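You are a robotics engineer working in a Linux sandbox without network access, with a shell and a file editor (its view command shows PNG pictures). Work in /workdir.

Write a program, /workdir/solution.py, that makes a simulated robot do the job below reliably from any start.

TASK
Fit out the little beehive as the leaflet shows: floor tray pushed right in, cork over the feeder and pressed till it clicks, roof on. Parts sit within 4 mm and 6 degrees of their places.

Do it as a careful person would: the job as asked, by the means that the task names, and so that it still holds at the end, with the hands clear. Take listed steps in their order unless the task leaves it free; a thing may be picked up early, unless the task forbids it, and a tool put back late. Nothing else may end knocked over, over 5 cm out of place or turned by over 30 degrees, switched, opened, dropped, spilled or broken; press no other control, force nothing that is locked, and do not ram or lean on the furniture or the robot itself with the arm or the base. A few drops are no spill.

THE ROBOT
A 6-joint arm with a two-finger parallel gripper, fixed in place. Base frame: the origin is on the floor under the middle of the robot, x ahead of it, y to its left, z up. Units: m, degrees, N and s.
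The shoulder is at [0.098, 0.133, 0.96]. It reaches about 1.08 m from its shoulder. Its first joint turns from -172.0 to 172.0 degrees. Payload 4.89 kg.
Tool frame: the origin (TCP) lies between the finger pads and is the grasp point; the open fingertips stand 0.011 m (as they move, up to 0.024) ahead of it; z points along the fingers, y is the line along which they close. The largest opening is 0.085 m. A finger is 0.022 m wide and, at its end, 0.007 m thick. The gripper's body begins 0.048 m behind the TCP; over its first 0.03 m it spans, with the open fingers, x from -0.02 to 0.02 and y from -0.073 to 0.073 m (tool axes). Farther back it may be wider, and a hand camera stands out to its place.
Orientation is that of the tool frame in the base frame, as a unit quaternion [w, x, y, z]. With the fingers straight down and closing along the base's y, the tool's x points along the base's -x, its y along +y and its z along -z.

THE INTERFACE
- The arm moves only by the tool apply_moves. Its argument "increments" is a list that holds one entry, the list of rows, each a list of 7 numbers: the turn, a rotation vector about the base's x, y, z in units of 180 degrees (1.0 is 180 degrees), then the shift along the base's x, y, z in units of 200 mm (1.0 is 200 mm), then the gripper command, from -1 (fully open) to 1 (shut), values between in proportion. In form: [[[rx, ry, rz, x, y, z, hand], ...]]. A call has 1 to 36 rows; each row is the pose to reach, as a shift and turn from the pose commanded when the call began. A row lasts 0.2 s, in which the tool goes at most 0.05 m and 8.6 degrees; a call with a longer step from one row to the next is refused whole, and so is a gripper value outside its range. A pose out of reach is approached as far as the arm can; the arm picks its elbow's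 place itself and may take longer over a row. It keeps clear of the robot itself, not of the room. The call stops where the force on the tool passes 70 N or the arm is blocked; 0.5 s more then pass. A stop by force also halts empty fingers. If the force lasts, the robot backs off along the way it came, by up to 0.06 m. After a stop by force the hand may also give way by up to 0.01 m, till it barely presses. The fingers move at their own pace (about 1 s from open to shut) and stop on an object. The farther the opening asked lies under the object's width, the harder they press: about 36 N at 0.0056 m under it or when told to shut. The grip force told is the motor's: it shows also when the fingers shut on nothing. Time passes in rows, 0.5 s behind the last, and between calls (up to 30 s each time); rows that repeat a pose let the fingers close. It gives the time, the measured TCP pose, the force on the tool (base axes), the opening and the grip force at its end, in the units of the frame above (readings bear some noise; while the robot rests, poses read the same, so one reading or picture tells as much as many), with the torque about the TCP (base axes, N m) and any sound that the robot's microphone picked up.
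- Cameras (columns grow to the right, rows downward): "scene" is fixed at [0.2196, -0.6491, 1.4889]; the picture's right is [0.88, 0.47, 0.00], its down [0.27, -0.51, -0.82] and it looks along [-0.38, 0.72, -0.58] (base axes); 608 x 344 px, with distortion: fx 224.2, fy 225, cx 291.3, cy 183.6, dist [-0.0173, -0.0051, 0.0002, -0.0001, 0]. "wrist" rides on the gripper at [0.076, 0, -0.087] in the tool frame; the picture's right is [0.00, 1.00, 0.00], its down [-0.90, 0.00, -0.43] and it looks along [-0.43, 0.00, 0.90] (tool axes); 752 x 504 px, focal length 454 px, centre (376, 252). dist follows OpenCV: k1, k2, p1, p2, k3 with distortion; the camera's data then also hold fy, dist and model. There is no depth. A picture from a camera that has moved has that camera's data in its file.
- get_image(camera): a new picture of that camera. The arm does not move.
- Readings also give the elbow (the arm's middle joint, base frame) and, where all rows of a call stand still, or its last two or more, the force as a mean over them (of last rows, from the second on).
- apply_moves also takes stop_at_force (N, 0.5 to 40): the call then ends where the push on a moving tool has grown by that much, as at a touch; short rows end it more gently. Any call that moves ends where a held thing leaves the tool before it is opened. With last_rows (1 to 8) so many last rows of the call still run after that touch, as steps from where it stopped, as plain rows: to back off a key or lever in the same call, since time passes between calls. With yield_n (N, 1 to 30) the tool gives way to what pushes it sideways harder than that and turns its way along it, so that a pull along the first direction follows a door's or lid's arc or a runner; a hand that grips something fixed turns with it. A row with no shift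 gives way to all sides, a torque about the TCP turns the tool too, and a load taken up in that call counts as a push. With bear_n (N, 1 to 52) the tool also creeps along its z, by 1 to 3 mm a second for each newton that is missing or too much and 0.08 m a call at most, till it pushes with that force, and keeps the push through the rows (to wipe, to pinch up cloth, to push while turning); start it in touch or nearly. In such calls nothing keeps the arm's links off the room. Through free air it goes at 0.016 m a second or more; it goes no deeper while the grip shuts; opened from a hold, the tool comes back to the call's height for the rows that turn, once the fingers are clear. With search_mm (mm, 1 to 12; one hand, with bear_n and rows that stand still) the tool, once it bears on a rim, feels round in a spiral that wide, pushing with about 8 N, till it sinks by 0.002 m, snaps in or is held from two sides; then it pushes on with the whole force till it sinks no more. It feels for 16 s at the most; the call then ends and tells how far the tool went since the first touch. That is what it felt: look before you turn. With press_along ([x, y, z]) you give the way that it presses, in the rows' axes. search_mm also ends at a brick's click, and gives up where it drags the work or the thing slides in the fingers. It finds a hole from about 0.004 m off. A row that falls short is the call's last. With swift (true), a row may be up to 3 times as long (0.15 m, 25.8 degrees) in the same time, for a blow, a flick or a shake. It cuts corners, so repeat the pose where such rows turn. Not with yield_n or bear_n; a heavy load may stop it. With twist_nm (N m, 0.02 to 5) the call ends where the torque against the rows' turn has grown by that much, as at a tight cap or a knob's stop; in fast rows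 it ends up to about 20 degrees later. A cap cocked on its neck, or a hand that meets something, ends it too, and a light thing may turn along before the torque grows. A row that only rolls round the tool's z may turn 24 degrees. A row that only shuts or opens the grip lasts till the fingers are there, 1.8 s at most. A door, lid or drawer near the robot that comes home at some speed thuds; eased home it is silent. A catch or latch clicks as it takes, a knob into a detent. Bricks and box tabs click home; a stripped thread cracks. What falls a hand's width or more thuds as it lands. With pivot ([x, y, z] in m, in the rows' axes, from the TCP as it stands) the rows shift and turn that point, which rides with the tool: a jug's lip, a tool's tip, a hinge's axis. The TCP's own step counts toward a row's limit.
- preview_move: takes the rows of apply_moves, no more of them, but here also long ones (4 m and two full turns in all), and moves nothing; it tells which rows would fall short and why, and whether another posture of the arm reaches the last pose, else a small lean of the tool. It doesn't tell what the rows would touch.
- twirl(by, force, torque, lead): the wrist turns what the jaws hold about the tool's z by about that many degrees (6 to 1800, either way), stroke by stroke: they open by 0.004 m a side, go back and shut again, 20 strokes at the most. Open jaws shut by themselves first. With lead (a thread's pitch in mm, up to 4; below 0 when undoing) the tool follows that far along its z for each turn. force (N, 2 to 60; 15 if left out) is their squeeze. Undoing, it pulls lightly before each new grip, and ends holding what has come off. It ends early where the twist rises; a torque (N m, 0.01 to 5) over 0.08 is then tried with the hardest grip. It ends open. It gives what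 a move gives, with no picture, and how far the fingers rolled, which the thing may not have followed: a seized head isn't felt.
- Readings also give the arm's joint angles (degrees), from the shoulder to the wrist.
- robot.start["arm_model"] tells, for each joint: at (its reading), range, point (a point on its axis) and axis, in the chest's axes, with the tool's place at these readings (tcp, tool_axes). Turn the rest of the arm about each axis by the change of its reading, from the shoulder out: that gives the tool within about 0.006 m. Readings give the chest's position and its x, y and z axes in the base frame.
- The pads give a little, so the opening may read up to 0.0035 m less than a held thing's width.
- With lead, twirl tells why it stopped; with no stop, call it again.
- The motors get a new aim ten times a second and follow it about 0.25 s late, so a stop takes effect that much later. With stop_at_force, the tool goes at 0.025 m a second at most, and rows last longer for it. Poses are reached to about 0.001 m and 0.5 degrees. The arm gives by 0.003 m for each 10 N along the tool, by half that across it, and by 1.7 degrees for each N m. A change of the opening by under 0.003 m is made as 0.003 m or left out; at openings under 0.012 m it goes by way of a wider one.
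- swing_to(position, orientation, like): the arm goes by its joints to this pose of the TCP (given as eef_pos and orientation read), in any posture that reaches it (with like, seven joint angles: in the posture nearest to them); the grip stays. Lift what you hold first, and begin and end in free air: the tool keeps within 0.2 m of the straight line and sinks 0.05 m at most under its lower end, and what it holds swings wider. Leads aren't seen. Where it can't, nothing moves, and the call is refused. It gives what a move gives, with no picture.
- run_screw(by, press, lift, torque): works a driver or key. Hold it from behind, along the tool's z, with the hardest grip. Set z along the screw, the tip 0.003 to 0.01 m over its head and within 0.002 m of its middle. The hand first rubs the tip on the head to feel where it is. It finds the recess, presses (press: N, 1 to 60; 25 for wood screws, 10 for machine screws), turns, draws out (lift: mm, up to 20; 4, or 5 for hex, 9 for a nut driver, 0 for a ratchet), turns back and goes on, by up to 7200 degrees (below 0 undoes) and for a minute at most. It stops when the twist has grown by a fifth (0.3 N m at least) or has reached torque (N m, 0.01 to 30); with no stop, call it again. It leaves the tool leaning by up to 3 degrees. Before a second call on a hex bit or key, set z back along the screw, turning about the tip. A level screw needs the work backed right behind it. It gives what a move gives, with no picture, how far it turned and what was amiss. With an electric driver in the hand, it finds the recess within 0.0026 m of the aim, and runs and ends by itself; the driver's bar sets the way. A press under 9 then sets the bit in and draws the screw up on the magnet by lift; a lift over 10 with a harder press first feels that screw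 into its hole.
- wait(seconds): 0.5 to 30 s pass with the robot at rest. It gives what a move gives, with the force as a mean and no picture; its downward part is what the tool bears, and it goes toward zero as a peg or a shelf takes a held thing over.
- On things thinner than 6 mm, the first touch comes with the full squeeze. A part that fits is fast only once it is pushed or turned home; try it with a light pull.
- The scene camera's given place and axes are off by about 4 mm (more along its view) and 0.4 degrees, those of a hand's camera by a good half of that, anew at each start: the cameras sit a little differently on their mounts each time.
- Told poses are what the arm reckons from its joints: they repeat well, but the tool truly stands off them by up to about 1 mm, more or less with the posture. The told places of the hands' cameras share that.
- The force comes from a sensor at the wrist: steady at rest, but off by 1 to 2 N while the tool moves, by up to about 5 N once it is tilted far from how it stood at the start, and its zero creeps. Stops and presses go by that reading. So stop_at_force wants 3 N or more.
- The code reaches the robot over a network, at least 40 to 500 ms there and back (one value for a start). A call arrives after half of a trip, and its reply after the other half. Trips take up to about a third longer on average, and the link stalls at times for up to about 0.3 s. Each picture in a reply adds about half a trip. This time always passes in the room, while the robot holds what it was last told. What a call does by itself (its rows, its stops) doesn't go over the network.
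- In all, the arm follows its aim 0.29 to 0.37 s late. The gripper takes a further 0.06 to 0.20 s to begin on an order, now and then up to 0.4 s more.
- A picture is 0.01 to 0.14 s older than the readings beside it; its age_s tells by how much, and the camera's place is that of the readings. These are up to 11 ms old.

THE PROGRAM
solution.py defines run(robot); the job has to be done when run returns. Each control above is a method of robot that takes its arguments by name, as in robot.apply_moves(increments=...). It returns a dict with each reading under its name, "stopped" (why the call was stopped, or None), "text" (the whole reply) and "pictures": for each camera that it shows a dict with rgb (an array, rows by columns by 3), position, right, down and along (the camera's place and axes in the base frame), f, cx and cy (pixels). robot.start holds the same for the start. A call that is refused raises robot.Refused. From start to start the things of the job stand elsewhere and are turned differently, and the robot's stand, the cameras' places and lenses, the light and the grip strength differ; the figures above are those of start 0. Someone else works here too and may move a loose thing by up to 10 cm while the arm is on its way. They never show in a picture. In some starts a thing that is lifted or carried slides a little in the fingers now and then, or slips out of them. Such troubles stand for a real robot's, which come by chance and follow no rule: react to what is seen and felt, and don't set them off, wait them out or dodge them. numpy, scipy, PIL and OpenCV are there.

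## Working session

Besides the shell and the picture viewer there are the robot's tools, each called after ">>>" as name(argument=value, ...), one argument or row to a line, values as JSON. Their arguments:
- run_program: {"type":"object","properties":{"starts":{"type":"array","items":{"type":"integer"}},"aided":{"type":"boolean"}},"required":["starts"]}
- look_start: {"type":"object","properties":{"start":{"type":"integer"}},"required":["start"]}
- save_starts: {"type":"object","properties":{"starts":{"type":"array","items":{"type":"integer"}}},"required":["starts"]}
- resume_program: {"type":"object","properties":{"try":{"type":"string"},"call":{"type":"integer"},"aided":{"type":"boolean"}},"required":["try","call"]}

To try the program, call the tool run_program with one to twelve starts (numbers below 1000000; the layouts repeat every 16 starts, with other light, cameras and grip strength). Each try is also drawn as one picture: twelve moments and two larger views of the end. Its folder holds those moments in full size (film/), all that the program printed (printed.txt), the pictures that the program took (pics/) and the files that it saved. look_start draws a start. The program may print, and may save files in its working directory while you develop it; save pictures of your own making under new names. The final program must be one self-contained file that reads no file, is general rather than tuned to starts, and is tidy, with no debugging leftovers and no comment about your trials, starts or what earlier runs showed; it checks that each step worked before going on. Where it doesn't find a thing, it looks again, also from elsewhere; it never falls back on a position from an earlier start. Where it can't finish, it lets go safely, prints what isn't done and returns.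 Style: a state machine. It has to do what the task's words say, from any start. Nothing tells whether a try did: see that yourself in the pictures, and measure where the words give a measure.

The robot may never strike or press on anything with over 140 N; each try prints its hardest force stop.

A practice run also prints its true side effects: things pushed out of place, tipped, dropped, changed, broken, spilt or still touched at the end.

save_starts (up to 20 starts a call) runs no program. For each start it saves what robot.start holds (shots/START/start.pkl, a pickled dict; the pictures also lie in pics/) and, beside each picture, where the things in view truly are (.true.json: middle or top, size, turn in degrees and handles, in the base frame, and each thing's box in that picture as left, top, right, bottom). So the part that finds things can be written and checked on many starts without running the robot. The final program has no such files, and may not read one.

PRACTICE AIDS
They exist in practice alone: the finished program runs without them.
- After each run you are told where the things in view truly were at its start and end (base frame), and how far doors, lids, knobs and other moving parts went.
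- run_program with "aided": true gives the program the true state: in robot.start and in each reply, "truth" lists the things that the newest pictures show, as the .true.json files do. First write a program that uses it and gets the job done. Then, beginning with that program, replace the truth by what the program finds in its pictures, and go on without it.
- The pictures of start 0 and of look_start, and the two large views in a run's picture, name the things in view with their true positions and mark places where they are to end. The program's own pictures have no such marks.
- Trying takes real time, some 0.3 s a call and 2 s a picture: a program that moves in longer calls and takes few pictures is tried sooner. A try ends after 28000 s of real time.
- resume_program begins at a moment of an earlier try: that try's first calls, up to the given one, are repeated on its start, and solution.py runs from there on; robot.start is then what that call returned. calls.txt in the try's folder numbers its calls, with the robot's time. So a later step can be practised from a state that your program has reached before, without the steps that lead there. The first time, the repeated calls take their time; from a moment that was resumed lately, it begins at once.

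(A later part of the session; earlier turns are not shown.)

>>> run_program(
  starts=[32,33,34,35,36,37,38,39,42,43,44,45],
  aided=true,
)

```text
start 32: the program did not end by itself; ended at 71 s after 29 calls; force stops 0; side effects: nuc tray is still touched; picture: runs/023_start32/film.png
truly, at the start (base frame, m): hive body middle [0.678, 0.341, 0.813], turned -145.0 degrees; floor tray middle [0.457, 0.458, 0.754], turned -175.0 degrees; entrance gate middle [1.038, 0.057, 0.745], turned 47.0 degrees; queen excluder middle [0.81, 0.032, 0.803], turned -45.0 degrees; feeder middle [0.299, 0.606, 0.792], turned 149.0 degrees; comb frame middle [0.689, 0.152, 0.798], turned -45.0 degrees; comb frame middle [0.719, 0.122, 0.798], turned -45.0 degrees; comb frame middle [0.749, 0.093, 0.798], turned -45.0 degrees; comb frame middle [0.779, 0.063, 0.798], turned -45.0 degrees; crown board middle [0.529, 0.697, 0.751], turned 134.0 degrees; hive roof middle [0.908, 0.194, 0.778], turned 137.0 degrees; cork middle [0.852, -0.119, 0.75], turned 36.0 degrees
truly, at the end (base frame, m): hive body middle [0.678, 0.341, 0.813], turned -145.0 degrees; floor tray middle [0.458, 0.457, 0.794], turned -175.0 degrees; entrance gate middle [1.038, 0.057, 0.745], turned 47.0 degrees; queen excluder middle [0.81, 0.032, 0.803], turned -45.0 degrees; feeder middle [0.299, 0.606, 0.792], turned 149.0 degrees; comb frame middle [0.689, 0.152, 0.798], turned -45.0 degrees; comb frame middle [0.719, 0.122, 0.798], turned -45.0 degrees; comb frame middle [0.749, 0.093, 0.798], turned -45.0 degrees; comb frame middle [0.779, 0.063, 0.798], turned -45.0 degrees; crown board middle [0.529, 0.697, 0.751], turned 134.0 degrees; hive roof middle [0.908, 0.194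, 0.778], turned 137.0 degrees; cork middle [0.852, -0.119, 0.75], turned 36.0 degrees; leaflet middle [0.898, 0.567, 0.873], turned -47.0 degrees; frame holder middle [0.75, 0.092, 0.754], turned -45.0 degrees

start 33: the program ran to its end; ended at 206 s after 97 calls; force stops 0; side effects: none; picture: runs/023_start33/film.png
truly, at the start (base frame, m): hive body middle [0.69, 0.246, 0.813], turned -42.0 degrees; floor tray middle [0.418, 0.422, 0.754], turned -82.0 degrees; entrance gate middle [0.957, -0.17, 0.745], turned 42.0 degrees; queen excluder middle [0.874, -0.048, 0.803], turned -43.0 degrees; feeder middle [0.292, 0.615, 0.792], turned 101.0 degrees; comb frame middle [0.75, 0.067, 0.798], turned -43.0 degrees; comb frame middle [0.78, 0.039, 0.798], turned -43.0 degrees; comb frame middle [0.811, 0.01, 0.798], turned -43.0 degrees; comb frame middle [0.842, -0.018, 0.798], turned -43.0 degrees; crown board middle [0.587, 0.533, 0.751], turned -45.0 degrees; hive roof middle [0.972, 0.12, 0.778], turned -44.0 degrees; cork middle [1.065, -0.104, 0.75], turned 36.0 degrees; frame holder middle [0.812, 0.01, 0.754], turned -43.0 degrees
truly, at the end (base frame, m): hive body middle [0.69, 0.246, 0.813], turned -42.0 degrees; floor tray middle [0.418, 0.422, 0.754], turned -82.0 degrees; entrance gate middle [0.957, -0.17, 0.745], turned 42.0 degrees; queen excluder middle [0.874, -0.049, 0.803], turned -43.0 degrees; feeder middle [0.292, 0.615, 0.792], turned 101.0 degrees; comb frame middle [0.75, 0.067, 0.798], turned -43.0 degrees; comb frame middle [0.851, 0.107, 0.777], turned -134.0 degrees; comb frame middle [0.809, 0.008, 0.798], turned -43.0 degrees; comb frame middle [0.692, 0.069, 0.79], turned -51.0 degrees; crown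 board middle [0.662, 0.356, 0.897], turned -36.0 degrees; hive roof middle [0.972, 0.12, 0.778], turned -44.0 degrees; cork middle [1.028, 0.064, 0.826], turned 29.0 degrees; frame holder middle [0.811, 0.008, 0.754], turned -43.0 degrees; gate holder middle [0.958, -0.074, 0.753], turned 45.0 degrees

start 34: the program ran to its end; ended at 211 s after 82 calls; force stops 0; side effects: none; picture: runs/023_start34/film.png
truly, at the start (base frame, m): hive body middle [0.525, 0.225, 0.813], turned -132.0 degrees; floor tray middle [0.318, 0.373, 0.754], turned -57.0 degrees; entrance gate middle [0.84, -0.232, 0.745], turned 137.0 degrees; queen excluder middle [0.71, -0.056, 0.803], turned -52.0 degrees; feeder middle [0.192, 0.641, 0.792], turned 75.0 degrees; comb frame middle [0.605, 0.078, 0.798], turned -52.0 degrees; comb frame middle [0.631, 0.045, 0.798], turned -52.0 degrees; comb frame middle [0.657, 0.012, 0.798], turned -52.0 degrees; comb frame middle [0.683, -0.021, 0.798], turned -52.0 degrees; crown board middle [0.435, 0.57, 0.751], turned 147.0 degrees; hive roof middle [0.864, 0.104, 0.778], turned -36.0 degrees; cork middle [0.959, -0.121, 0.75], turned -171.0 degrees; frame holder middle [0.658, 0.011, 0.754], turned -52.0 degrees; gate holder middle [0.852, -0.109, 0.753], turned 45.0 degrees
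truly, at the end (base frame, m): hive body middle [0.525, 0.225, 0.813], turned -132.0 degrees; floor tray middle [0.318, 0.373, 0.754], turned -57.0 degrees; entrance gate middle [0.84, -0.232, 0.745], turned 137.0 degrees; queen excluder middle [0.71, -0.056, 0.803], turned -52.0 degrees; feeder middle [0.329, 0.514, 0.792], turned 56.0 degrees; comb frame middle [0.605, 0.078, 0.798], turned -52.0 degrees; comb frame middle [0.657, 0.012, 0.798], turned -52.0 degrees; comb frame middle [0.683, -0.021, 0.798], turned -52.0 degrees; crown board middle [0.435, 0.57, 0.751], turned 147.0 degrees; hive roof middle [0.864, 0.105, 0.778], turned -36.0 degrees; cork middle [0.959, -0.121, 0.75], turned -171.0 degrees; gate holder middle [0.852, -0.109, 0.753], turned 45.0 degrees; frame holder middle [0.658, 0.011, 0.754], turned -52.0 degrees; leaflet middle [0.831, 0.493, 0.873], turned -40.0 degrees
cork there is no free way
no way roof

start 35: the program ran to its end; ended at 230 s after 92 calls; force stops 0; side effects: none; picture: runs/023_start35/film.png
truly, at the start (base frame, m): hive body middle [0.673, 0.097, 0.813], turned -48.0 degrees; floor tray middle [0.445, 0.264, 0.754], turned 74.0 degrees; entrance gate middle [0.984, -0.328, 0.745], turned -30.0 degrees; queen excluder middle [0.865, -0.196, 0.803], turned -47.0 degrees; feeder middle [0.429, 0.542, 0.792], turned -99.0 degrees; comb frame middle [0.749, -0.071, 0.798], turned -47.0 degrees; comb frame middle [0.778, -0.102, 0.798], turned -47.0 degrees; comb frame middle [0.806, -0.133, 0.798], turned -47.0 degrees; comb frame middle [0.835, -0.164, 0.798], turned -47.0 degrees; crown board middle [0.588, 0.409, 0.751], turned -49.0 degrees; hive roof middle [1.046, -0.008, 0.778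], turned 45.0 degrees; cork middle [0.871, -0.299, 0.75], turned 108.0 degrees; frame holder middle [0.807, -0.133, 0.754], turned -47.0 degrees
truly, at the end (base frame, m): hive body middle [0.673, 0.097, 0.813], turned -48.0 degrees; floor tray middle [0.445, 0.264, 0.754], turned 74.0 degrees; entrance gate middle [0.984, -0.328, 0.745], turned -30.0 degrees; queen excluder middle [0.938, -0.205, 0.769], turned 134.0 degrees; comb frame middle [0.75, -0.071, 0.798], turned -47.0 degrees; comb frame middle [0.778, -0.102, 0.798], turned -47.0 degrees; comb frame middle [0.807, -0.133, 0.798], turned -47.0 degrees; comb frame middle [0.835, -0.164, 0.798], turned -47.0 degrees; crown board middle [0.588, 0.409, 0.751], turned -49.0 degrees; hive roof middle [1.047, -0.008, 0.778], turned 45.0 degrees; cork middle [0.889, 0.017, 0.75], turned -22.0 degrees; gate holder middle [0.958, -0.216, 0.753], turned 45.0 degrees; frame holder middle [0.807, -0.134, 0.754], turned -47.0 degrees; leaflet middle [0.949, 0.364, 0.873], turned -56.0 degrees
no way floor tray
no way roof

start 36: the program ran to its end; ended at 250 s after 94 calls; force stops 0; side effects: none; picture: runs/023_start36/film.png
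truly, at the start (base frame, m): hive body middle [0.658, 0.134, 0.813], turned 38.0 degrees; floor tray middle [0.407, 0.249, 0.754], turned -117.0 degrees; entrance gate middle [0.995, -0.172, 0.745], turned 44.0 degrees; queen excluder middle [0.794, -0.183, 0.803], turned -44.0 degrees; feeder middle [0.405, 0.514, 0.792], turned 9.0 degrees; comb frame middle [0.672, -0.065, 0.798], turned -44.0 degrees; comb frame middle [0.702, -0.094, 0.798], turned -44.0 degrees; comb frame middle [0.732, -0.123, 0.798], turned -44.0 degrees; comb frame middle [0.763, -0.153, 0.798], turned -44.0 degrees; crown board middle [0.57, 0.392, 0.751], turned 139.0 degrees; hive roof middle [0.888, 0.005, 0.778], turned -45.0 degrees; cork middle [0.929, -0.293, 0.75], turned 81.0 degrees
truly, at the end (base frame, m): hive body middle [0.658, 0.134, 0.813], turned 38.0 degrees; floor tray middle [0.407, 0.249, 0.754], turned -117.0 degrees; entrance gate middle [0.995, -0.172, 0.745], turned 44.0 degrees; queen excluder middle [0.794, -0.183, 0.803], turned -44.0 degrees; feeder middle [0.405, 0.514, 0.792], turned 9.0 degrees; comb frame middle [0.671, -0.066, 0.798], turned -44.0 degrees; comb frame middle [0.689, 0.046, 0.786], turned -52.0 degrees; comb frame middle [0.732, -0.124, 0.798], turned -44.0 degrees; comb frame middle [0.794, -0.019, 0.782], turned 45.0 degrees; crown board middle [0.618, 0.363, 0.751], turned 127.0 degrees; hive roof middle [0.889, 0.005, 0.778], turned -45.0 degrees; cork middle [0.929, -0.293, 0.75], turned 81.0 degrees
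cork there is no free way

start 37: the program ran to its end; ended at 247 s after 97 calls; force stops 0; side effects: none; picture: runs/023_start37/film.png
truly, at the start (base frame, m): hive body middle [0.692, 0.184, 0.813], turned -49.0 degrees; floor tray middle [0.448, 0.37, 0.754], turned 130.0 degrees; entrance gate middle [0.965, -0.221, 0.753], turned 35.0 degrees; queen excluder middle [0.888, -0.11, 0.803], turned -44.0 degrees; feeder middle [0.399, 0.609, 0.792], turned 107.0 degrees; comb frame middle [0.766, 0.008, 0.798], turned -44.0 degrees; comb frame middle [0.796, -0.021, 0.798], turned -44.0 degrees; comb frame middle [0.826, -0.05, 0.798], turned -44.0 degrees; comb frame middle [0.856, -0.08, 0.798], turned -44.0 degrees; crown board middle [0.589, 0.491, 0.751], turned -37.0 degrees; hive roof middle [0.979, 0.041, 0.778], turned -45.0 degrees; cork middle [0.858, -0.229, 0.75], turned 95.0 degrees; frame holder middle [0.827, -0.051, 0.754], turned -44.0 degrees
truly, at the end (base frame, m): hive body middle [0.692, 0.183, 0.813], turned -49.0 degrees; floor tray middle [0.448, 0.37, 0.754], turned 130.0 degrees; entrance gate middle [0.965, -0.221, 0.753], turned 35.0 degrees; queen excluder middle [0.888, -0.11, 0.803], turned -44.0 degrees; feeder middle [0.716, 0.184, 0.899], turned 131.0 degrees; comb frame middle [0.766, 0.008, 0.798], turned -44.0 degrees; comb frame middle [0.796, -0.021, 0.798], turned -44.0 degrees; comb frame middle [0.826, -0.05, 0.798], turned -44.0 degrees; comb frame middle [0.676, 0.23, 0.834], turned -52.0 degrees; crown board middle [0.589, 0.491, 0.751], turned -37.0 degrees; hive roof middle [0.979, 0.041, 0.778], turned -45.0 degrees; cork middle [0.701, 0.249, 0.777], turned 105.0 degrees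; leaflet middle [0.916, 0.464, 0.873], turned -43.0 degrees
no way frame 2

start 38: the program did not end by itself; ended at 72 s after 28 calls; force stops 0; side effects: nuc tray is still touched; picture: runs/023_start38/film.png
truly, at the start (base frame, m): hive body middle [0.607, 0.196, 0.813], turned -127.0 degrees; floor tray middle [0.399, 0.319, 0.754], turned 129.0 degrees; entrance gate middle [0.928, -0.134, 0.751], turned 30.0 degrees; queen excluder middle [0.778, -0.098, 0.803], turned -37.0 degrees; feeder middle [0.311, 0.517, 0.792], turned 20.0 degrees; comb frame middle [0.643, 0.005, 0.798], turned -37.0 degrees; comb frame middle [0.676, -0.021, 0.798], turned -37.0 degrees; comb frame middle [0.71, -0.046, 0.798], turned -37.0 degrees; comb frame middle [0.743, -0.071, 0.798], turned -37.0 degrees; crown board middle [0.476, 0.577, 0.751], turned -35.0 degrees; hive roof middle [0.987, -0.011, 0.778], turned 138.0 degrees; cork middle [0.864, -0.277, 0.75], turned 71.0 degrees; frame holder middle [0.711, -0.047, 0.754], turned -37.0 degrees
truly, at the end (base frame, m): hive body middle [0.607, 0.196, 0.813], turned -127.0 degrees; floor tray middle [0.399, 0.319, 0.794], turned 129.0 degrees; entrance gate middle [0.928, -0.134, 0.751], turned 30.0 degrees; queen excluder middle [0.778, -0.098, 0.803], turned -37.0 degrees; feeder middle [0.311, 0.517, 0.792], turned 20.0 degrees; comb frame middle [0.643, 0.005, 0.798], turned -37.0 degrees; comb frame middle [0.676, -0.021, 0.798], turned -37.0 degrees; comb frame middle [0.71, -0.046, 0.798], turned -37.0 degrees; comb frame middle [0.743, -0.071, 0.798], turned -37.0 degrees; crown board middle [0.476, 0.577, 0.751], turned -35.0 degrees; hive roof middle [0.987, -0.011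, 0.778], turned 138.0 degrees; cork middle [0.864, -0.277, 0.75], turned 71.0 degrees; frame holder middle [0.711, -0.047, 0.754], turned -37.0 degrees; leaflet middle [0.86, 0.452, 0.873], turned -39.0 degrees

start 39: the program ran to its end; ended at 227 s after 100 calls; force stops 0; side effects: none; picture: runs/023_start39/film.png
truly, at the start (base frame, m): hive body middle [0.574, 0.202, 0.813], turned 69.0 degrees; floor tray middle [0.309, 0.388, 0.754], turned 98.0 degrees; entrance gate middle [0.836, -0.215, 0.745], turned 54.0 degrees; queen excluder middle [0.774, -0.074, 0.803], turned -45.0 degrees; feeder middle [0.202, 0.518, 0.792], turned 124.0 degrees; comb frame middle [0.654, 0.046, 0.798], turned -45.0 degrees; comb frame middle [0.684, 0.016, 0.798], turned -45.0 degrees; comb frame middle [0.713, -0.013, 0.798], turned -45.0 degrees; comb frame middle [0.743, -0.043, 0.798], turned -45.0 degrees; crown board middle [0.485, 0.499, 0.751], turned -36.0 degrees; hive roof middle [0.855, 0.084, 0.778], turned -44.0 degrees; cork middle [0.943, -0.086, 0.75], turned 158.0 degrees
truly, at the end (base frame, m): hive body middle [0.574, 0.202, 0.813], turned 69.0 degrees; floor tray middle [0.309, 0.388, 0.754], turned 98.0 degrees; entrance gate middle [0.827, -0.019, 0.766], turned 22.0 degrees; queen excluder middle [0.763, -0.082, 0.803], turned -45.0 degrees; feeder middle [0.202, 0.518, 0.792], turned 124.0 degrees; comb frame middle [0.672, 0.164, 0.788], turned 54.0 degrees; comb frame middle [0.683, 0.016, 0.798], turned -45.0 degrees; comb frame middle [0.69, 0.027, 0.898], turned -58.0 degrees; comb frame middle [0.743, -0.043, 0.798], turned -45.0 degrees; crown board middle [0.387, 0.419, 0.754], turned -70.0 degrees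; hive roof middle [0.855, 0.084, 0.778], turned -44.0 degrees; cork middle [0.943, -0.086, 0.75], turned 158.0 degrees; frame holder middle [0.714, -0.014, 0.754], turned -45.0 degrees; gate holder middle [0.852, -0.109, 0.753], turned 45.0 degrees

start 42: the program ran to its end; ended at 269 s after 98 calls; force stops 0; side effects: none; picture: runs/023_start42/film.png
truly, at the start (base frame, m): hive body middle [0.664, 0.239, 0.813], turned -148.0 degrees; floor tray middle [0.37, 0.413, 0.754], turned 82.0 degrees; entrance gate middle [0.939, -0.197, 0.745], turned 45.0 degrees; queen excluder middle [0.806, -0.08, 0.803], turned -46.0 degrees; feeder middle [0.198, 0.514, 0.792], turned -97.0 degrees; comb frame middle [0.688, 0.042, 0.798], turned -46.0 degrees; comb frame middle [0.717, 0.012, 0.798], turned -46.0 degrees; comb frame middle [0.746, -0.018, 0.798], turned -46.0 degrees; comb frame middle [0.776, -0.048, 0.798], turned -46.0 degrees; crown board middle [0.552, 0.514, 0.751], turned -49.0 degrees; hive roof middle [1.028, 0.071, 0.778], turned -117.0 degrees; cork middle [0.859, -0.144, 0.75], turned 111.0 degrees
truly, at the end (base frame, m): hive body middle [0.664, 0.239, 0.813], turned -148.0 degrees; floor tray middle [0.37, 0.413, 0.754], turned 82.0 degrees; entrance gate middle [0.835, 0.1, 0.753], turned 19.0 degrees; queen excluder middle [0.806, -0.08, 0.803], turned -46.0 degrees; feeder middle [0.198, 0.514, 0.792], turned -97.0 degrees; comb frame middle [0.688, 0.042, 0.798], turned -46.0 degrees; comb frame middle [0.661, 0.071, 0.794], turned -42.0 degrees; comb frame middle [0.746, -0.018, 0.798], turned -46.0 degrees; comb frame middle [0.776, -0.048, 0.798], turned -46.0 degrees; crown board middle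 [0.58, 0.335, 0.766], turned -145.0 degrees; hive roof middle [1.029, 0.072, 0.778], turned -117.0 degrees; cork middle [0.859, -0.144, 0.75], turned 111.0 degrees; gate holder middle [0.923, -0.109, 0.753], turned 45.0 degrees; frame holder middle [0.747, -0.019, 0.754], turned -46.0 degrees
no way roof

start 43: the program ran to its end; ended at 259 s after 108 calls; force stops 0; side effects: none; picture: runs/023_start43/film.png
truly, at the start (base frame, m): hive body middle [0.59, 0.199, 0.813], turned 54.0 degrees; floor tray middle [0.309, 0.296, 0.754], turned -41.0 degrees; entrance gate middle [0.885, -0.299, 0.745], turned -120.0 degrees; queen excluder middle [0.774, -0.145, 0.803], turned -45.0 degrees; feeder middle [0.225, 0.548, 0.792], turned -46.0 degrees; comb frame middle [0.654, -0.025, 0.798], turned -45.0 degrees; comb frame middle [0.684, -0.054, 0.798], turned -45.0 degrees; comb frame middle [0.713, -0.084, 0.798], turned -45.0 degrees; comb frame middle [0.743, -0.114, 0.798], turned -45.0 degrees; crown board middle [0.437, 0.557, 0.751], turned 130.0 degrees; hive roof middle [0.837, 0.048, 0.778], turned -43.0 degrees; cork middle [0.684, -0.209, 0.75], turned 163.0 degrees
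truly, at the end (base frame, m): hive body middle [0.614, 0.277, 0.813], turned 55.0 degrees; floor tray middle [0.309, 0.296, 0.754], turned -41.0 degrees; entrance gate middle [0.485, 0.349, 0.75], turned -145.0 degrees; queen excluder middle [0.774, -0.145, 0.803], turned -45.0 degrees; feeder middle [0.225, 0.548, 0.792], turned -46.0 degrees; comb frame middle [0.592, 0.074, 0.749], turned -114.0 degrees; comb frame middle [0.683, -0.054, 0.798], turned -45.0 degrees; comb frame middle [0.713, -0.084, 0.798], turned -45.0 degrees; comb frame middle [0.636, 0.005, 0.775], turned 135.0 degrees; crown board middle [0.462, 0.42, 0.751], turned 71.0 degrees; hive roof middle [0.838, 0.049, 0.778], turned -43.0 degrees; cork middle [0.684, -0.209, 0.75], turned 163.0 degrees; frame holder middle [0.714, -0.085, 0.754], turned -45.0 degrees

start 44: the program ran to its end; ended at 193 s after 80 calls; force stops 0; side effects: none; picture: runs/023_start44/film.png
truly, at the start (base frame, m): hive body middle [0.58, 0.308, 0.813], turned -43.0 degrees; floor tray middle [0.393, 0.511, 0.754], turned -36.0 degrees; entrance gate middle [0.674, 0.025, 0.745], turned -62.0 degrees; queen excluder middle [0.81, 0.032, 0.803], turned -45.0 degrees; feeder middle [0.314, 0.706, 0.792], turned -21.0 degrees; comb frame middle [0.689, 0.152, 0.798], turned -45.0 degrees; comb frame middle [0.719, 0.122, 0.798], turned -45.0 degrees; comb frame middle [0.749, 0.093, 0.798], turned -45.0 degrees; comb frame middle [0.779, 0.063, 0.798], turned -45.0 degrees; crown board middle [0.51, 0.618, 0.751], turned -40.0 degrees; hive roof middle [0.919, 0.209, 0.778], turned -49.0 degrees; cork middle [0.928, -0.121, 0.75], turned -112.0 degrees; frame holder middle [0.75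, 0.092, 0.754], turned -45.0 degrees; gate holder middle [0.887, -0.003, 0.753], turned 45.0 degrees
truly, at the end (base frame, m): hive body middle [0.58, 0.308, 0.813], turned -43.0 degrees; floor tray middle [0.393, 0.511, 0.754], turned -36.0 degrees; entrance gate middle [0.674, 0.025, 0.745], turned -62.0 degrees; queen excluder middle [0.807, 0.034, 0.803], turned -45.0 degrees; comb frame middle [0.69, 0.152, 0.798], turned -45.0 degrees; comb frame middle [0.72, 0.122, 0.798], turned -45.0 degrees; comb frame middle [0.749, 0.092, 0.798], turned -45.0 degrees; comb frame middle [0.779, 0.063, 0.798], turned -45.0 degrees; crown board middle [0.51, 0.618, 0.751], turned -40.0 degrees; hive roof middle [0.919, 0.209, 0.778], turned -49.0 degrees; cork middle [0.848, -0.106, 0.75], turned -116.0 degrees; frame holder middle [0.75, 0.092, 0.754], turned -45.0 degrees; gate holder middle [0.887, -0.003, 0.753], turned 45.0 degrees; leaflet middle [0.896, 0.543, 0.873], turned -47.0 degrees
no way excluder
cork the fingers missed the cork
no way roof

start 45: the program ran to its end; ended at 256 s after 98 calls; force stops 0; side effects: none; picture: runs/023_start45/film.png
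truly, at the start (base frame, m): hive body middle [0.557, 0.288, 0.813], turned 65.0 degrees; floor tray middle [0.342, 0.45, 0.754], turned -51.0 degrees; entrance gate middle [0.613, -0.063, 0.745], turned 10.0 degrees; queen excluder middle [0.739, -0.039, 0.803], turned -45.0 degrees; feeder middle [0.241, 0.351, 0.792], turned 56.0 degrees; comb frame middle [0.619, 0.081, 0.798], turned -45.0 degrees; comb frame middle [0.648, 0.052, 0.798], turned -45.0 degrees; comb frame middle [0.678, 0.022, 0.798], turned -45.0 degrees; comb frame middle [0.708, -0.008, 0.798], turned -45.0 degrees; crown board middle [0.44, 0.66, 0.751], turned -53.0 degrees; hive roof middle [0.923, 0.043, 0.778], turned -55.0 degrees; cork middle [0.862, -0.132, 0.75], turned 45.0 degrees; leaflet middle [0.778, 0.48, 0.873], turned -46.0 degrees
truly, at the end (base frame, m): hive body middle [0.557, 0.288, 0.813], turned 65.0 degrees; floor tray middle [0.342, 0.45, 0.754], turned -51.0 degrees; entrance gate middle [0.613, 0.158, 0.768], turned -115.0 degrees; queen excluder middle [0.739, -0.039, 0.803], turned -45.0 degrees; feeder middle [0.241, 0.351, 0.792], turned 56.0 degrees; comb frame middle [0.628, 0.071, 0.809], turned -45.0 degrees; comb frame middle [0.649, 0.05, 0.798], turned -45.0 degrees; comb frame middle [0.702, 0.179, 0.753], turned -154.0 degrees; comb frame middle [0.708, -0.008, 0.798], turned -45.0 degrees; crown board middle [0.401, 0.512, 0.754], turned -96.0 degrees; hive roof middle [0.923, 0.043, 0.778], turned -55.0 degrees; cork middle [0.862, -0.132, 0.75], turned 45.0 degrees; frame holder middle [0.679, 0.021, 0.754], turned -45.0 degrees; leaflet middle [0.778, 0.48, 0.873], turned -46.0 degrees
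frame 1 the frame 1 slipped out of the fingers
```

```bash
cd /workdir; ls; wc -l dev/p*.py dev/dbg.py dev/drop1.py; cat dev/build.sh; ls runs | tail -30
```

```text
__pycache__
dev
pics
runs
shots
solution.py
start0
tmp
   199 dev/p1_geom.py
   121 dev/p2_parts.py
   240 dev/p3_view.py
   161 dev/p4_arm.py
    99 dev/p5_find.py
   131 dev/p6_things.py
   209 dev/p7_scene.py
   295 dev/p8_skills.py
   375 dev/p9_job.py
    44 dev/planefit.py
    39 dev/dbg.py
    28 dev/drop1.py
  1941 total
#!/bin/bash
cd /workdir; cat dev/p[0-9]_*.py "$@" > solution.py; python3 -m py_compile solution.py && wc -l solution.py
021_start11
021_start12
021_start13
021_start14
021_start15
021_start17
021_start18
021_start20
021_start6
021_start7
021_start8
021_start9
022_start0
022_start10
022_start11
022_start14
022_start5
022_start8
023_start32
023_start33
023_start34
023_start35
023_start36
023_start37
023_start38
023_start39
023_start42
023_start43
023_start44
023_start45
```

```bash
cd /workdir; cat dev/p1_geom.py dev/p2_parts.py
```

```text
"""Fits out the little beehive as its leaflet shows.

The hand camera finds each part by fitting its solid model to the edges in the pictures. A state machine then takes
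the leaflet's steps in order; each one plans a grasp and a way, looks at the part in the hand, sets it in with force
stops, and checks the outcome by sight before the next begins.
"""
import copy
import functools
import itertools

import cv2
import numpy as np
from scipy.spatial import ConvexHull
from scipy.spatial.transform import Rotation

MM = 0.001
TABLE = 0.74
X, Y, Z = np.eye(3)


# ---------------------------------------------------------------- poses

def unit(v):
    return np.asarray(v, float) / np.linalg.norm(v)


def pose(p=(0, 0, 0), R=None):
    T = np.eye(4)
    T[:3, 3] = p
    if R is not None:
        T[:3, :3] = R
    return T


def shift(x=0.0, y=0.0, z=0.0):
    return pose((x, y, z))


def at_mm(x, y, z):
    return shift(x * MM, y * MM, z * MM)


def turn(axis, degrees):
    return pose(R=cv2.Rodrigues(unit(axis) * np.radians(degrees))[0])


def planar(x, y, yaw, z=TABLE):
    c, s = np.cos(np.radians(yaw)), np.sin(np.radians(yaw))
    return np.array([[c, -s, 0, x], [s, c, 0, y], [0, 0, 1, z], [0, 0, 0, 1.0]])


def planars(places):
    """A stack of poses on the table, from rows of x, y and yaw."""
    poses = np.tile(shift(z=TABLE), (len(places), 1, 1))
    c, s = np.cos(np.radians(places[:, 2])), np.sin(np.radians(places[:, 2]))
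    poses[:, 0, 0], poses[:, 0, 1], poses[:, 1, 0], poses[:, 1, 1], poses[:, :2, 3] = c, -s, s, c, places[:, :2]
    return poses


def twist(v):
    """The pose of a shift (first three) and a rotation vector (last three)."""
    return pose(v[:3], cv2.Rodrigues(np.array(v[3:], float))[0])


def inv(T):
    return pose(-T[:3, :3].T @ T[:3, 3], T[:3, :3].T)


def move(T, points):
    return np.asarray(points) @ T[:3, :3].T + T[:3, 3]


def rotvec(R):
    return Rotation.from_matrix(R[:3, :3]).as_rotvec()


def resting(shape, T):
    """The pose T, raised or lowered until the shape stands on the level zero."""
    return shift(z=-move(T, shape.corners)[:, 2].min()) @ T


def yaw_of(T):
    return np.degrees(np.arctan2(T[1, 0], T[0, 0]))


def levelled(T):
    """The nearest pose that stands flat on the table."""
    return planar(T[0, 3], T[1, 3], yaw_of(T))


def tilt_of(T):
    return np.degrees(np.arccos(np.clip(T[2, 2], -1, 1)))


def wrap(degrees):
    return (degrees + 180.0) % 360.0 - 180.0


def apart(A, B):
    """Distance and angle between two poses."""
    cos = (np.trace(A[:3, :3].T @ B[:3, :3]) - 1) / 2
    return np.linalg.norm(A[:3, 3] - B[:3, 3]), np.degrees(np.arccos(np.clip(cos, -1, 1)))


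def blend(A, B, t):
    R = cv2.Rodrigues(rotvec(B[:3, :3] @ A[:3, :3].T) * t)[0] @ A[:3, :3]
    return pose(A[:3, 3] + (B[:3, 3] - A[:3, 3]) * t, R)


# ---------------------------------------------------------------- shapes

class Solid:
    """A convex piece of a thing, given by its corners in mm."""

    def __init__(self, corners, drawn=True):
        self.corners, self.drawn = np.array(corners, float) * MM, drawn
        self.planes = np.unique(np.round(ConvexHull(self.corners).equations, 7) + 0.0, axis=0)

    def edge_points(self, spacing):
        """Rows of a point on an edge, the edge's direction, and the normals and the widths of its two faces."""
        on = np.abs(self.corners @ self.planes[:, :3].T + self.planes[:, 3]) < 1e-6
        rows = []
        for i, j in itertools.combinations(range(len(self.planes)), 2):
            ends = self.corners[on[:, i] & on[:, j]]
            if len(ends) >= 2:
                a, b = max(itertools.combinations(ends, 2), key=lambda pair: np.linalg.norm(pair[0] - pair[1]))
                count = max(1, round(np.linalg.norm(b - a) / (spacing * MM)))
                widths = [np.linalg.norm(np.cross(self.corners[on[:, n]] - a, unit(b - a)), axis=1).max() for n in (i, j)]
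                faces = np.r_[self.planes[i, :3], self.planes[j, :3], widths]
                rows += [np.r_[a + (b - a) * (k + 0.5) / count, unit(b - a), faces] for k in range(count)]
        return np.array(rows)


def box(xs, ys, zs, drawn=True):
    return Solid(list(itertools.product(xs, ys, zs)), drawn)


def prism(outline, axis, ends, drawn=True):
    return Solid([np.insert(np.array(p, float), axis, e) for p in outline for e in ends], drawn)


def circle(x, y, radius, n=20):
    a = np.arange(n) * 2 * np.pi / n
    return np.stack([x + radius * np.cos(a), y + radius * np.sin(a)], 1)


def both(half):
    return -half, half


class Bulk:
    """The room that a thing made of solids takes up."""

    def __init__(self, solids):
        self.solids = solids
        self.corners = np.vstack([s.corners for s in solids])
        self.low, self.high = self.corners.min(0), self.corners.max(0)
        self.middle = (self.low + self.high) / 2
        self.radius = np.linalg.norm(self.corners - self.middle, axis=1).max()
        self.planes = np.vstack([s.planes for s in solids])
        self.first = np.cumsum([0] + [len(s.planes) for s in solids[:-1]])

    def depth(self, points):
        """About how far the points lie outside; below zero inside."""
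        d = points @ self.planes[:, :3].T + self.planes[:, 3]
        return np.maximum.reduceat(d, self.first, axis=1).min(1)

    def hides(self, points, eye):
        """Whether the thing stands between each point and the eye."""
        d0 = points @ self.planes[:, :3].T + self.planes[:, 3]
        rate = self.planes[:, :3] @ eye + self.planes[:, 3] - d0
        rate[np.abs(rate) < 1e-12] = 1e-12
        t = -d0 / rate
        enter = np.maximum.reduceat(np.where(rate < 0, t, 0.0), self.first, axis=1)
        leave = np.minimum.reduceat(np.where(rate > 0, t, 1.0), self.first, axis=1)
        return (np.maximum(enter, 0) < np.minimum(leave, 1)).any(1)


class Shape(Bulk):
    """A thing's bulk, with points along its outer edges and along marks (lines and their normals) drawn on it."""

    def __init__(self, solids, spacing=5.0, marks=()):
        super().__init__(solids)
        rows = np.vstack([s.edge_points(spacing) for s in solids if s.drawn])
        p, m, n = rows[:, :3], rows[:, 6:9], rows[:, 9:12]
        rows = rows[(self.depth(p + MM * (0.3 * m - 0.2 * n)) > 0) & (self.depth(p + MM * (0.3 * n - 0.2 * m)) > 0)]
        for line, normal in marks:
            line = np.array(line) * MM
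            rows = np.vstack([rows] + [np.r_[(a + b) / 2, unit(b - a), normal, normal, 1, 1] for a, b in zip(line, line[1:])])
        self.points, self.tangents, self.left, self.right, self.widths = np.split(rows, (3, 6, 9, 12), axis=1)
        self.sharp = (np.sum(self.left * self.right, 1) < 0.88) | np.all(self.left == self.right, 1)
        self.cage = self._cage()

    def _cage(self):
        """Points that stand for the shape in tests of room: along its outer edges and over its underside."""
        xs, ys = (np.linspace(a, b, 2 + int((b - a) / 0.02)) for a, b in zip(self.low[:2], self.high[:2]))
        under = np.array([(x, y, self.low[2]) for x in xs for y in ys])
        edges = Solid(self.corners / MM).edge_points(16)[:, :3]
        return np.vstack([p[self.depth(p) < 0.5 * MM] for p in (edges, under)] + [self.corners[ConvexHull(self.corners).vertices]])


# ---------------------------------------------------------------- the parts (mm, origin under the middle)

FRAME_SLOTS = (-89, -53, -17, 19)
GROOVE, FEEDER_BAY, ENTRANCE, FEED_HOLE = 45.0, 80.9, -53.2, 81.0
RACK_SLOTS, RACK_SHEET = (-85, -43, -1, 41), 85
RIM, LEDGE, FLOOR, BOARD_REST = 146, 129, 26, 140


def hive_shape():
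    solids = [box(both(122), both(68), (0, 8)), box(both(122), both(68), (18, FLOOR)),
              box((-105, 122), both(56), (8, 18), drawn=False),
              box((ENTRANCE - 50, ENTRANCE + 50), (-98, -68), (20, FLOOR))]
    for s in (-1, 1):
        solids += [box(both(122), (56 * s, 68 * s), (8, 18)),
                   box(both(122), (62 * s, 68 * s), (FLOOR, RIM)),
                   box((116 * s, 122 * s), both(62), (FLOOR, RIM)),
                   box(both(116), (56 * s, 62 * s), (FLOOR, LEDGE), drawn=False),
                   box((110 * s, 116 * s), both(62), (FLOOR, BOARD_REST), drawn=False),
                   box((ENTRANCE + 30.8 * s, ENTRANCE + 36 * s), (-73, -68), (FLOOR, 66)),
                   box((ENTRANCE + 26 * s, ENTRANCE + 36 * s), (-76, -73), (FLOOR, 66))]
        for x in FRAME_SLOTS[:3]:
            solids.append(box((x + 11.5, x + 24.5), (56 * s, 62 * s), (LEDGE, 139.5)))
        solids += [box(xs, (56 * s, 62 * s), (LEDGE, 139.5)) for xs in ((-107.7, -100.5), (30.5, 40), (44.3, 107.7))]
    marks = [(np.insert(circle(56.5, 77.5, r), 1, -68, axis=1), -Y) for r in (24, 11.3)]
    for normal, ends in ((-Y, [(-122, -68), (122, -68)]), (Y, [(-122, 68), (122, 68)]),
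                         (-X, [(-122, -68), (-122, 68)]), (X, [(122, -68), (122, 68)])):
        marks.append((np.c_[np.linspace(*ends, 24), np.full(24, FLOOR)], normal))
    return Shape(solids, 5, marks)


def rack_shape():
    blocks = ((-107.5, -95), (-75, -53), (-33, -11), (9, 31), (51, 81.5), (88.5, 107.5))
    return Shape([box(both(107.5), both(55), (0, 8))] + [box(b, both(55), (8, 28)) for b in blocks], 6)


HIVE = hive_shape()
RACK = rack_shape()
TRAY = Shape([prism([(-98, -55), (100, -55), (105, -50), (105, 50), (100, 55), (-98, 55)], 2, (0, 3)),
              box((-105, -98), both(40), (0, 27.5))], 4)
GATE = Shape([box(both(30), (-3, 0), (8, 72)), box(both(4.8), (-24.8, -3), (54.5, 72))]
             + [box(xs, (-3, 0), (0, 8)) for xs in ((-30, -18.2), (-12, -8.3), both(1.8), (8.3, 12), (18.2, 30))], 2.5)
EXCLUDER = Shape([box(both(2), both(55.5), (97, 111)), box(both(2), both(49.5), (0, 6)),
                  box(both(2), (-55.5, -49.5), (0, 97)), box(both(2), (49.5, 55.5), (0, 97))], 3,
                 [(np.linspace((-0.8, y, z), (0.8, y, z), 6), np.sign(y) * Y) for y in both(55.5) for z in (0, 111)])
FEEDER = Shape([box((24.5 * s, 27.5 * s), both(54.5), (0, 104)) for s in (-1, 1)]
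               + [box(both(24.5), (51.5 * s, 54.5 * s), (0, 104)) for s in (-1, 1)]
               + [box(both(24.5), both(4), (3, 104)), box(both(24.5), both(51.5), (0, 3), drawn=False)], 4)
FRAME = Shape([box(both(9), both(61), (92, 100)), box(both(8), both(41), (0, 6)),
               box(both(8), (-47, -41), (0, 92)), box(both(8), (41, 47), (0, 92)),
               box(both(5), both(41), (6, 92), drawn=False)], 3)
BOARD = Shape([box(both(115), both(61), (0, 6)), prism(circle(0, 0, 11, 16), 2, (6, 21))], 4,
              [(np.c_[circle(FEED_HOLE, 0, 15, 32), np.full(32, 6)], Z)])
CORK = Shape([prism(circle(0, 0, 20, 32), 2, (7, 19)), prism(circle(0, 0, 14), 2, (0, 7), drawn=False)], 3)
ROOF = Shape([prism([(-88, 30), (-86.5, 25), (86.5, 25), (88, 30), (0, 62)], 0, both(138)),
              box(both(138), both(9.7), (50, 76)), box(both(130), both(76), (0, 25), drawn=False)], 5)
STAND = Shape([box((2.5 * s, 25 * s), both(32), (0, 26)) for s in (-1, 1)]
              + [box(both(2.5), both(32), (0, 6), drawn=False)], 4)


# ---------------------------------------------------------------- the hand

WIDEST = 0.085
CAMERA = pose((0.076, 0, -0.087), np.array([[0, 1, 0], [-0.9035, 0, -0.4286], [-0.4286, 0, 0.9035]]).T)


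def tip_ahead(opening):
    """How far the fingertips stand ahead of the TCP."""
    return 0.011 + np.sqrt(0.0575 ** 2 - (opening / 2 - 0.0055) ** 2) - 0.044


def outer_link(opening):
    """The two ends (y, z in mm) of a finger's outer link."""
    y = opening / 2 / MM
    return np.array([(y + 25.7, tip_ahead(opening) / MM - 51), (55.3 + 0.16 * y, -63.5 - 0.56 * y)])


def finger_outlines(opening):
    """Corners of convex pieces that cover the fingers, in the tool frame."""
    y, z = opening / 2 / MM, tip_ahead(opening) / MM
    pad = [(y + d, z + e) for d, e in ((0, 0), (7, -2), (0, -38), (13, -9), (13, -38))]
    link = [(y + d, z + e) for d, e in ((2, -38), (14, -38), (30, -50), (30, -62), (2, -62))]
    inner = [(y + 2, z - 46), (y + 14, z - 46), (6, -75), (25, -75)]
    outer = np.vstack([circle(*end, 6.5, 8) for end in outer_link(opening)])
    return [np.array([(x, s * a, e) for x in both(half) for a, e in outline]) * MM
            for s in (-1, 1) for half, outline in ((11, pad), (13, link), (19, inner), (12, outer))]


def pad_shape(opening):
    """The edges of the finger pads, in the tool frame."""
    y, z = opening / 2 / MM, tip_ahead(opening) / MM
    lines = []
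    for s in (-1, 1):
        lines += [((11, s * (y + 1.15), z - 36), (11, s * (y + 1.15), z - 7), X),
                  ((11, s * (y + 6.45), z - 36), (11, s * (y + 6.45), z - 7), X),
                  ((11, s * (y + 2), z - 37.45), (11, s * (y + 6), z - 37.45), X),
                  ((-11, s * y, z - 33), (-11, s * y, z - 7), -s * Y),
                  ((-5, s * y, z), (5, s * y, z), -s * Y)]
    marks = [(np.linspace(a, b, 2 + int(np.linalg.norm(np.subtract(a, b)) / 1.2)), n) for a, b, n in lines]
    return Shape([box(both(1), both(1), (-60, -58))], 5, marks)


def hand_spheres(opening):
    """Spheres (x, y, z, radius) that fill the hand and its camera, in the tool frame; the fingers' come first."""
    y, z = opening / 2 / MM, tip_ahead(opening) / MM
    rows = []
    for s in (-1, 1):
        rows += [(x, s * (y + 3.7), z - d, 3.7) for x in both(7.5) for d in (3.5, 10, 17, 25, 33)]
        rows += [(x, s * (y + out), z - d, r) for x in both(3.5)
                 for out, d, r in ((3.7, 3.5, 3.7), (9.5, 10, 3.8), (8.8, 17, 6), (10, 25, 7.5), (12, 33, 8.5))]
    for s in (-1, 1):
        rows += [(x, s * (y + 10), z - 44, 8) for x in (-11, 0, 11)]
        rows += [(x, s * a, e, 8) for x in (-5, 5) for a, e in np.linspace(*outer_link(opening), 4)]
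        rows += [(0, s * (y / 2 + 8), -64, 19), (0, s * 26, -90, 24)]
    rows += [(0, 0, -68, 20), (0, 0, -95, 33), (0, 0, -125, 39), (0, 0, -160, 42), (0, 0, -195, 42), (0, 0, -260, 43),
             (82, 0, -100, 33), (48, 0, -120, 20)]
    return np.array(rows) * MM


FINGER_SPHERES = 40
```

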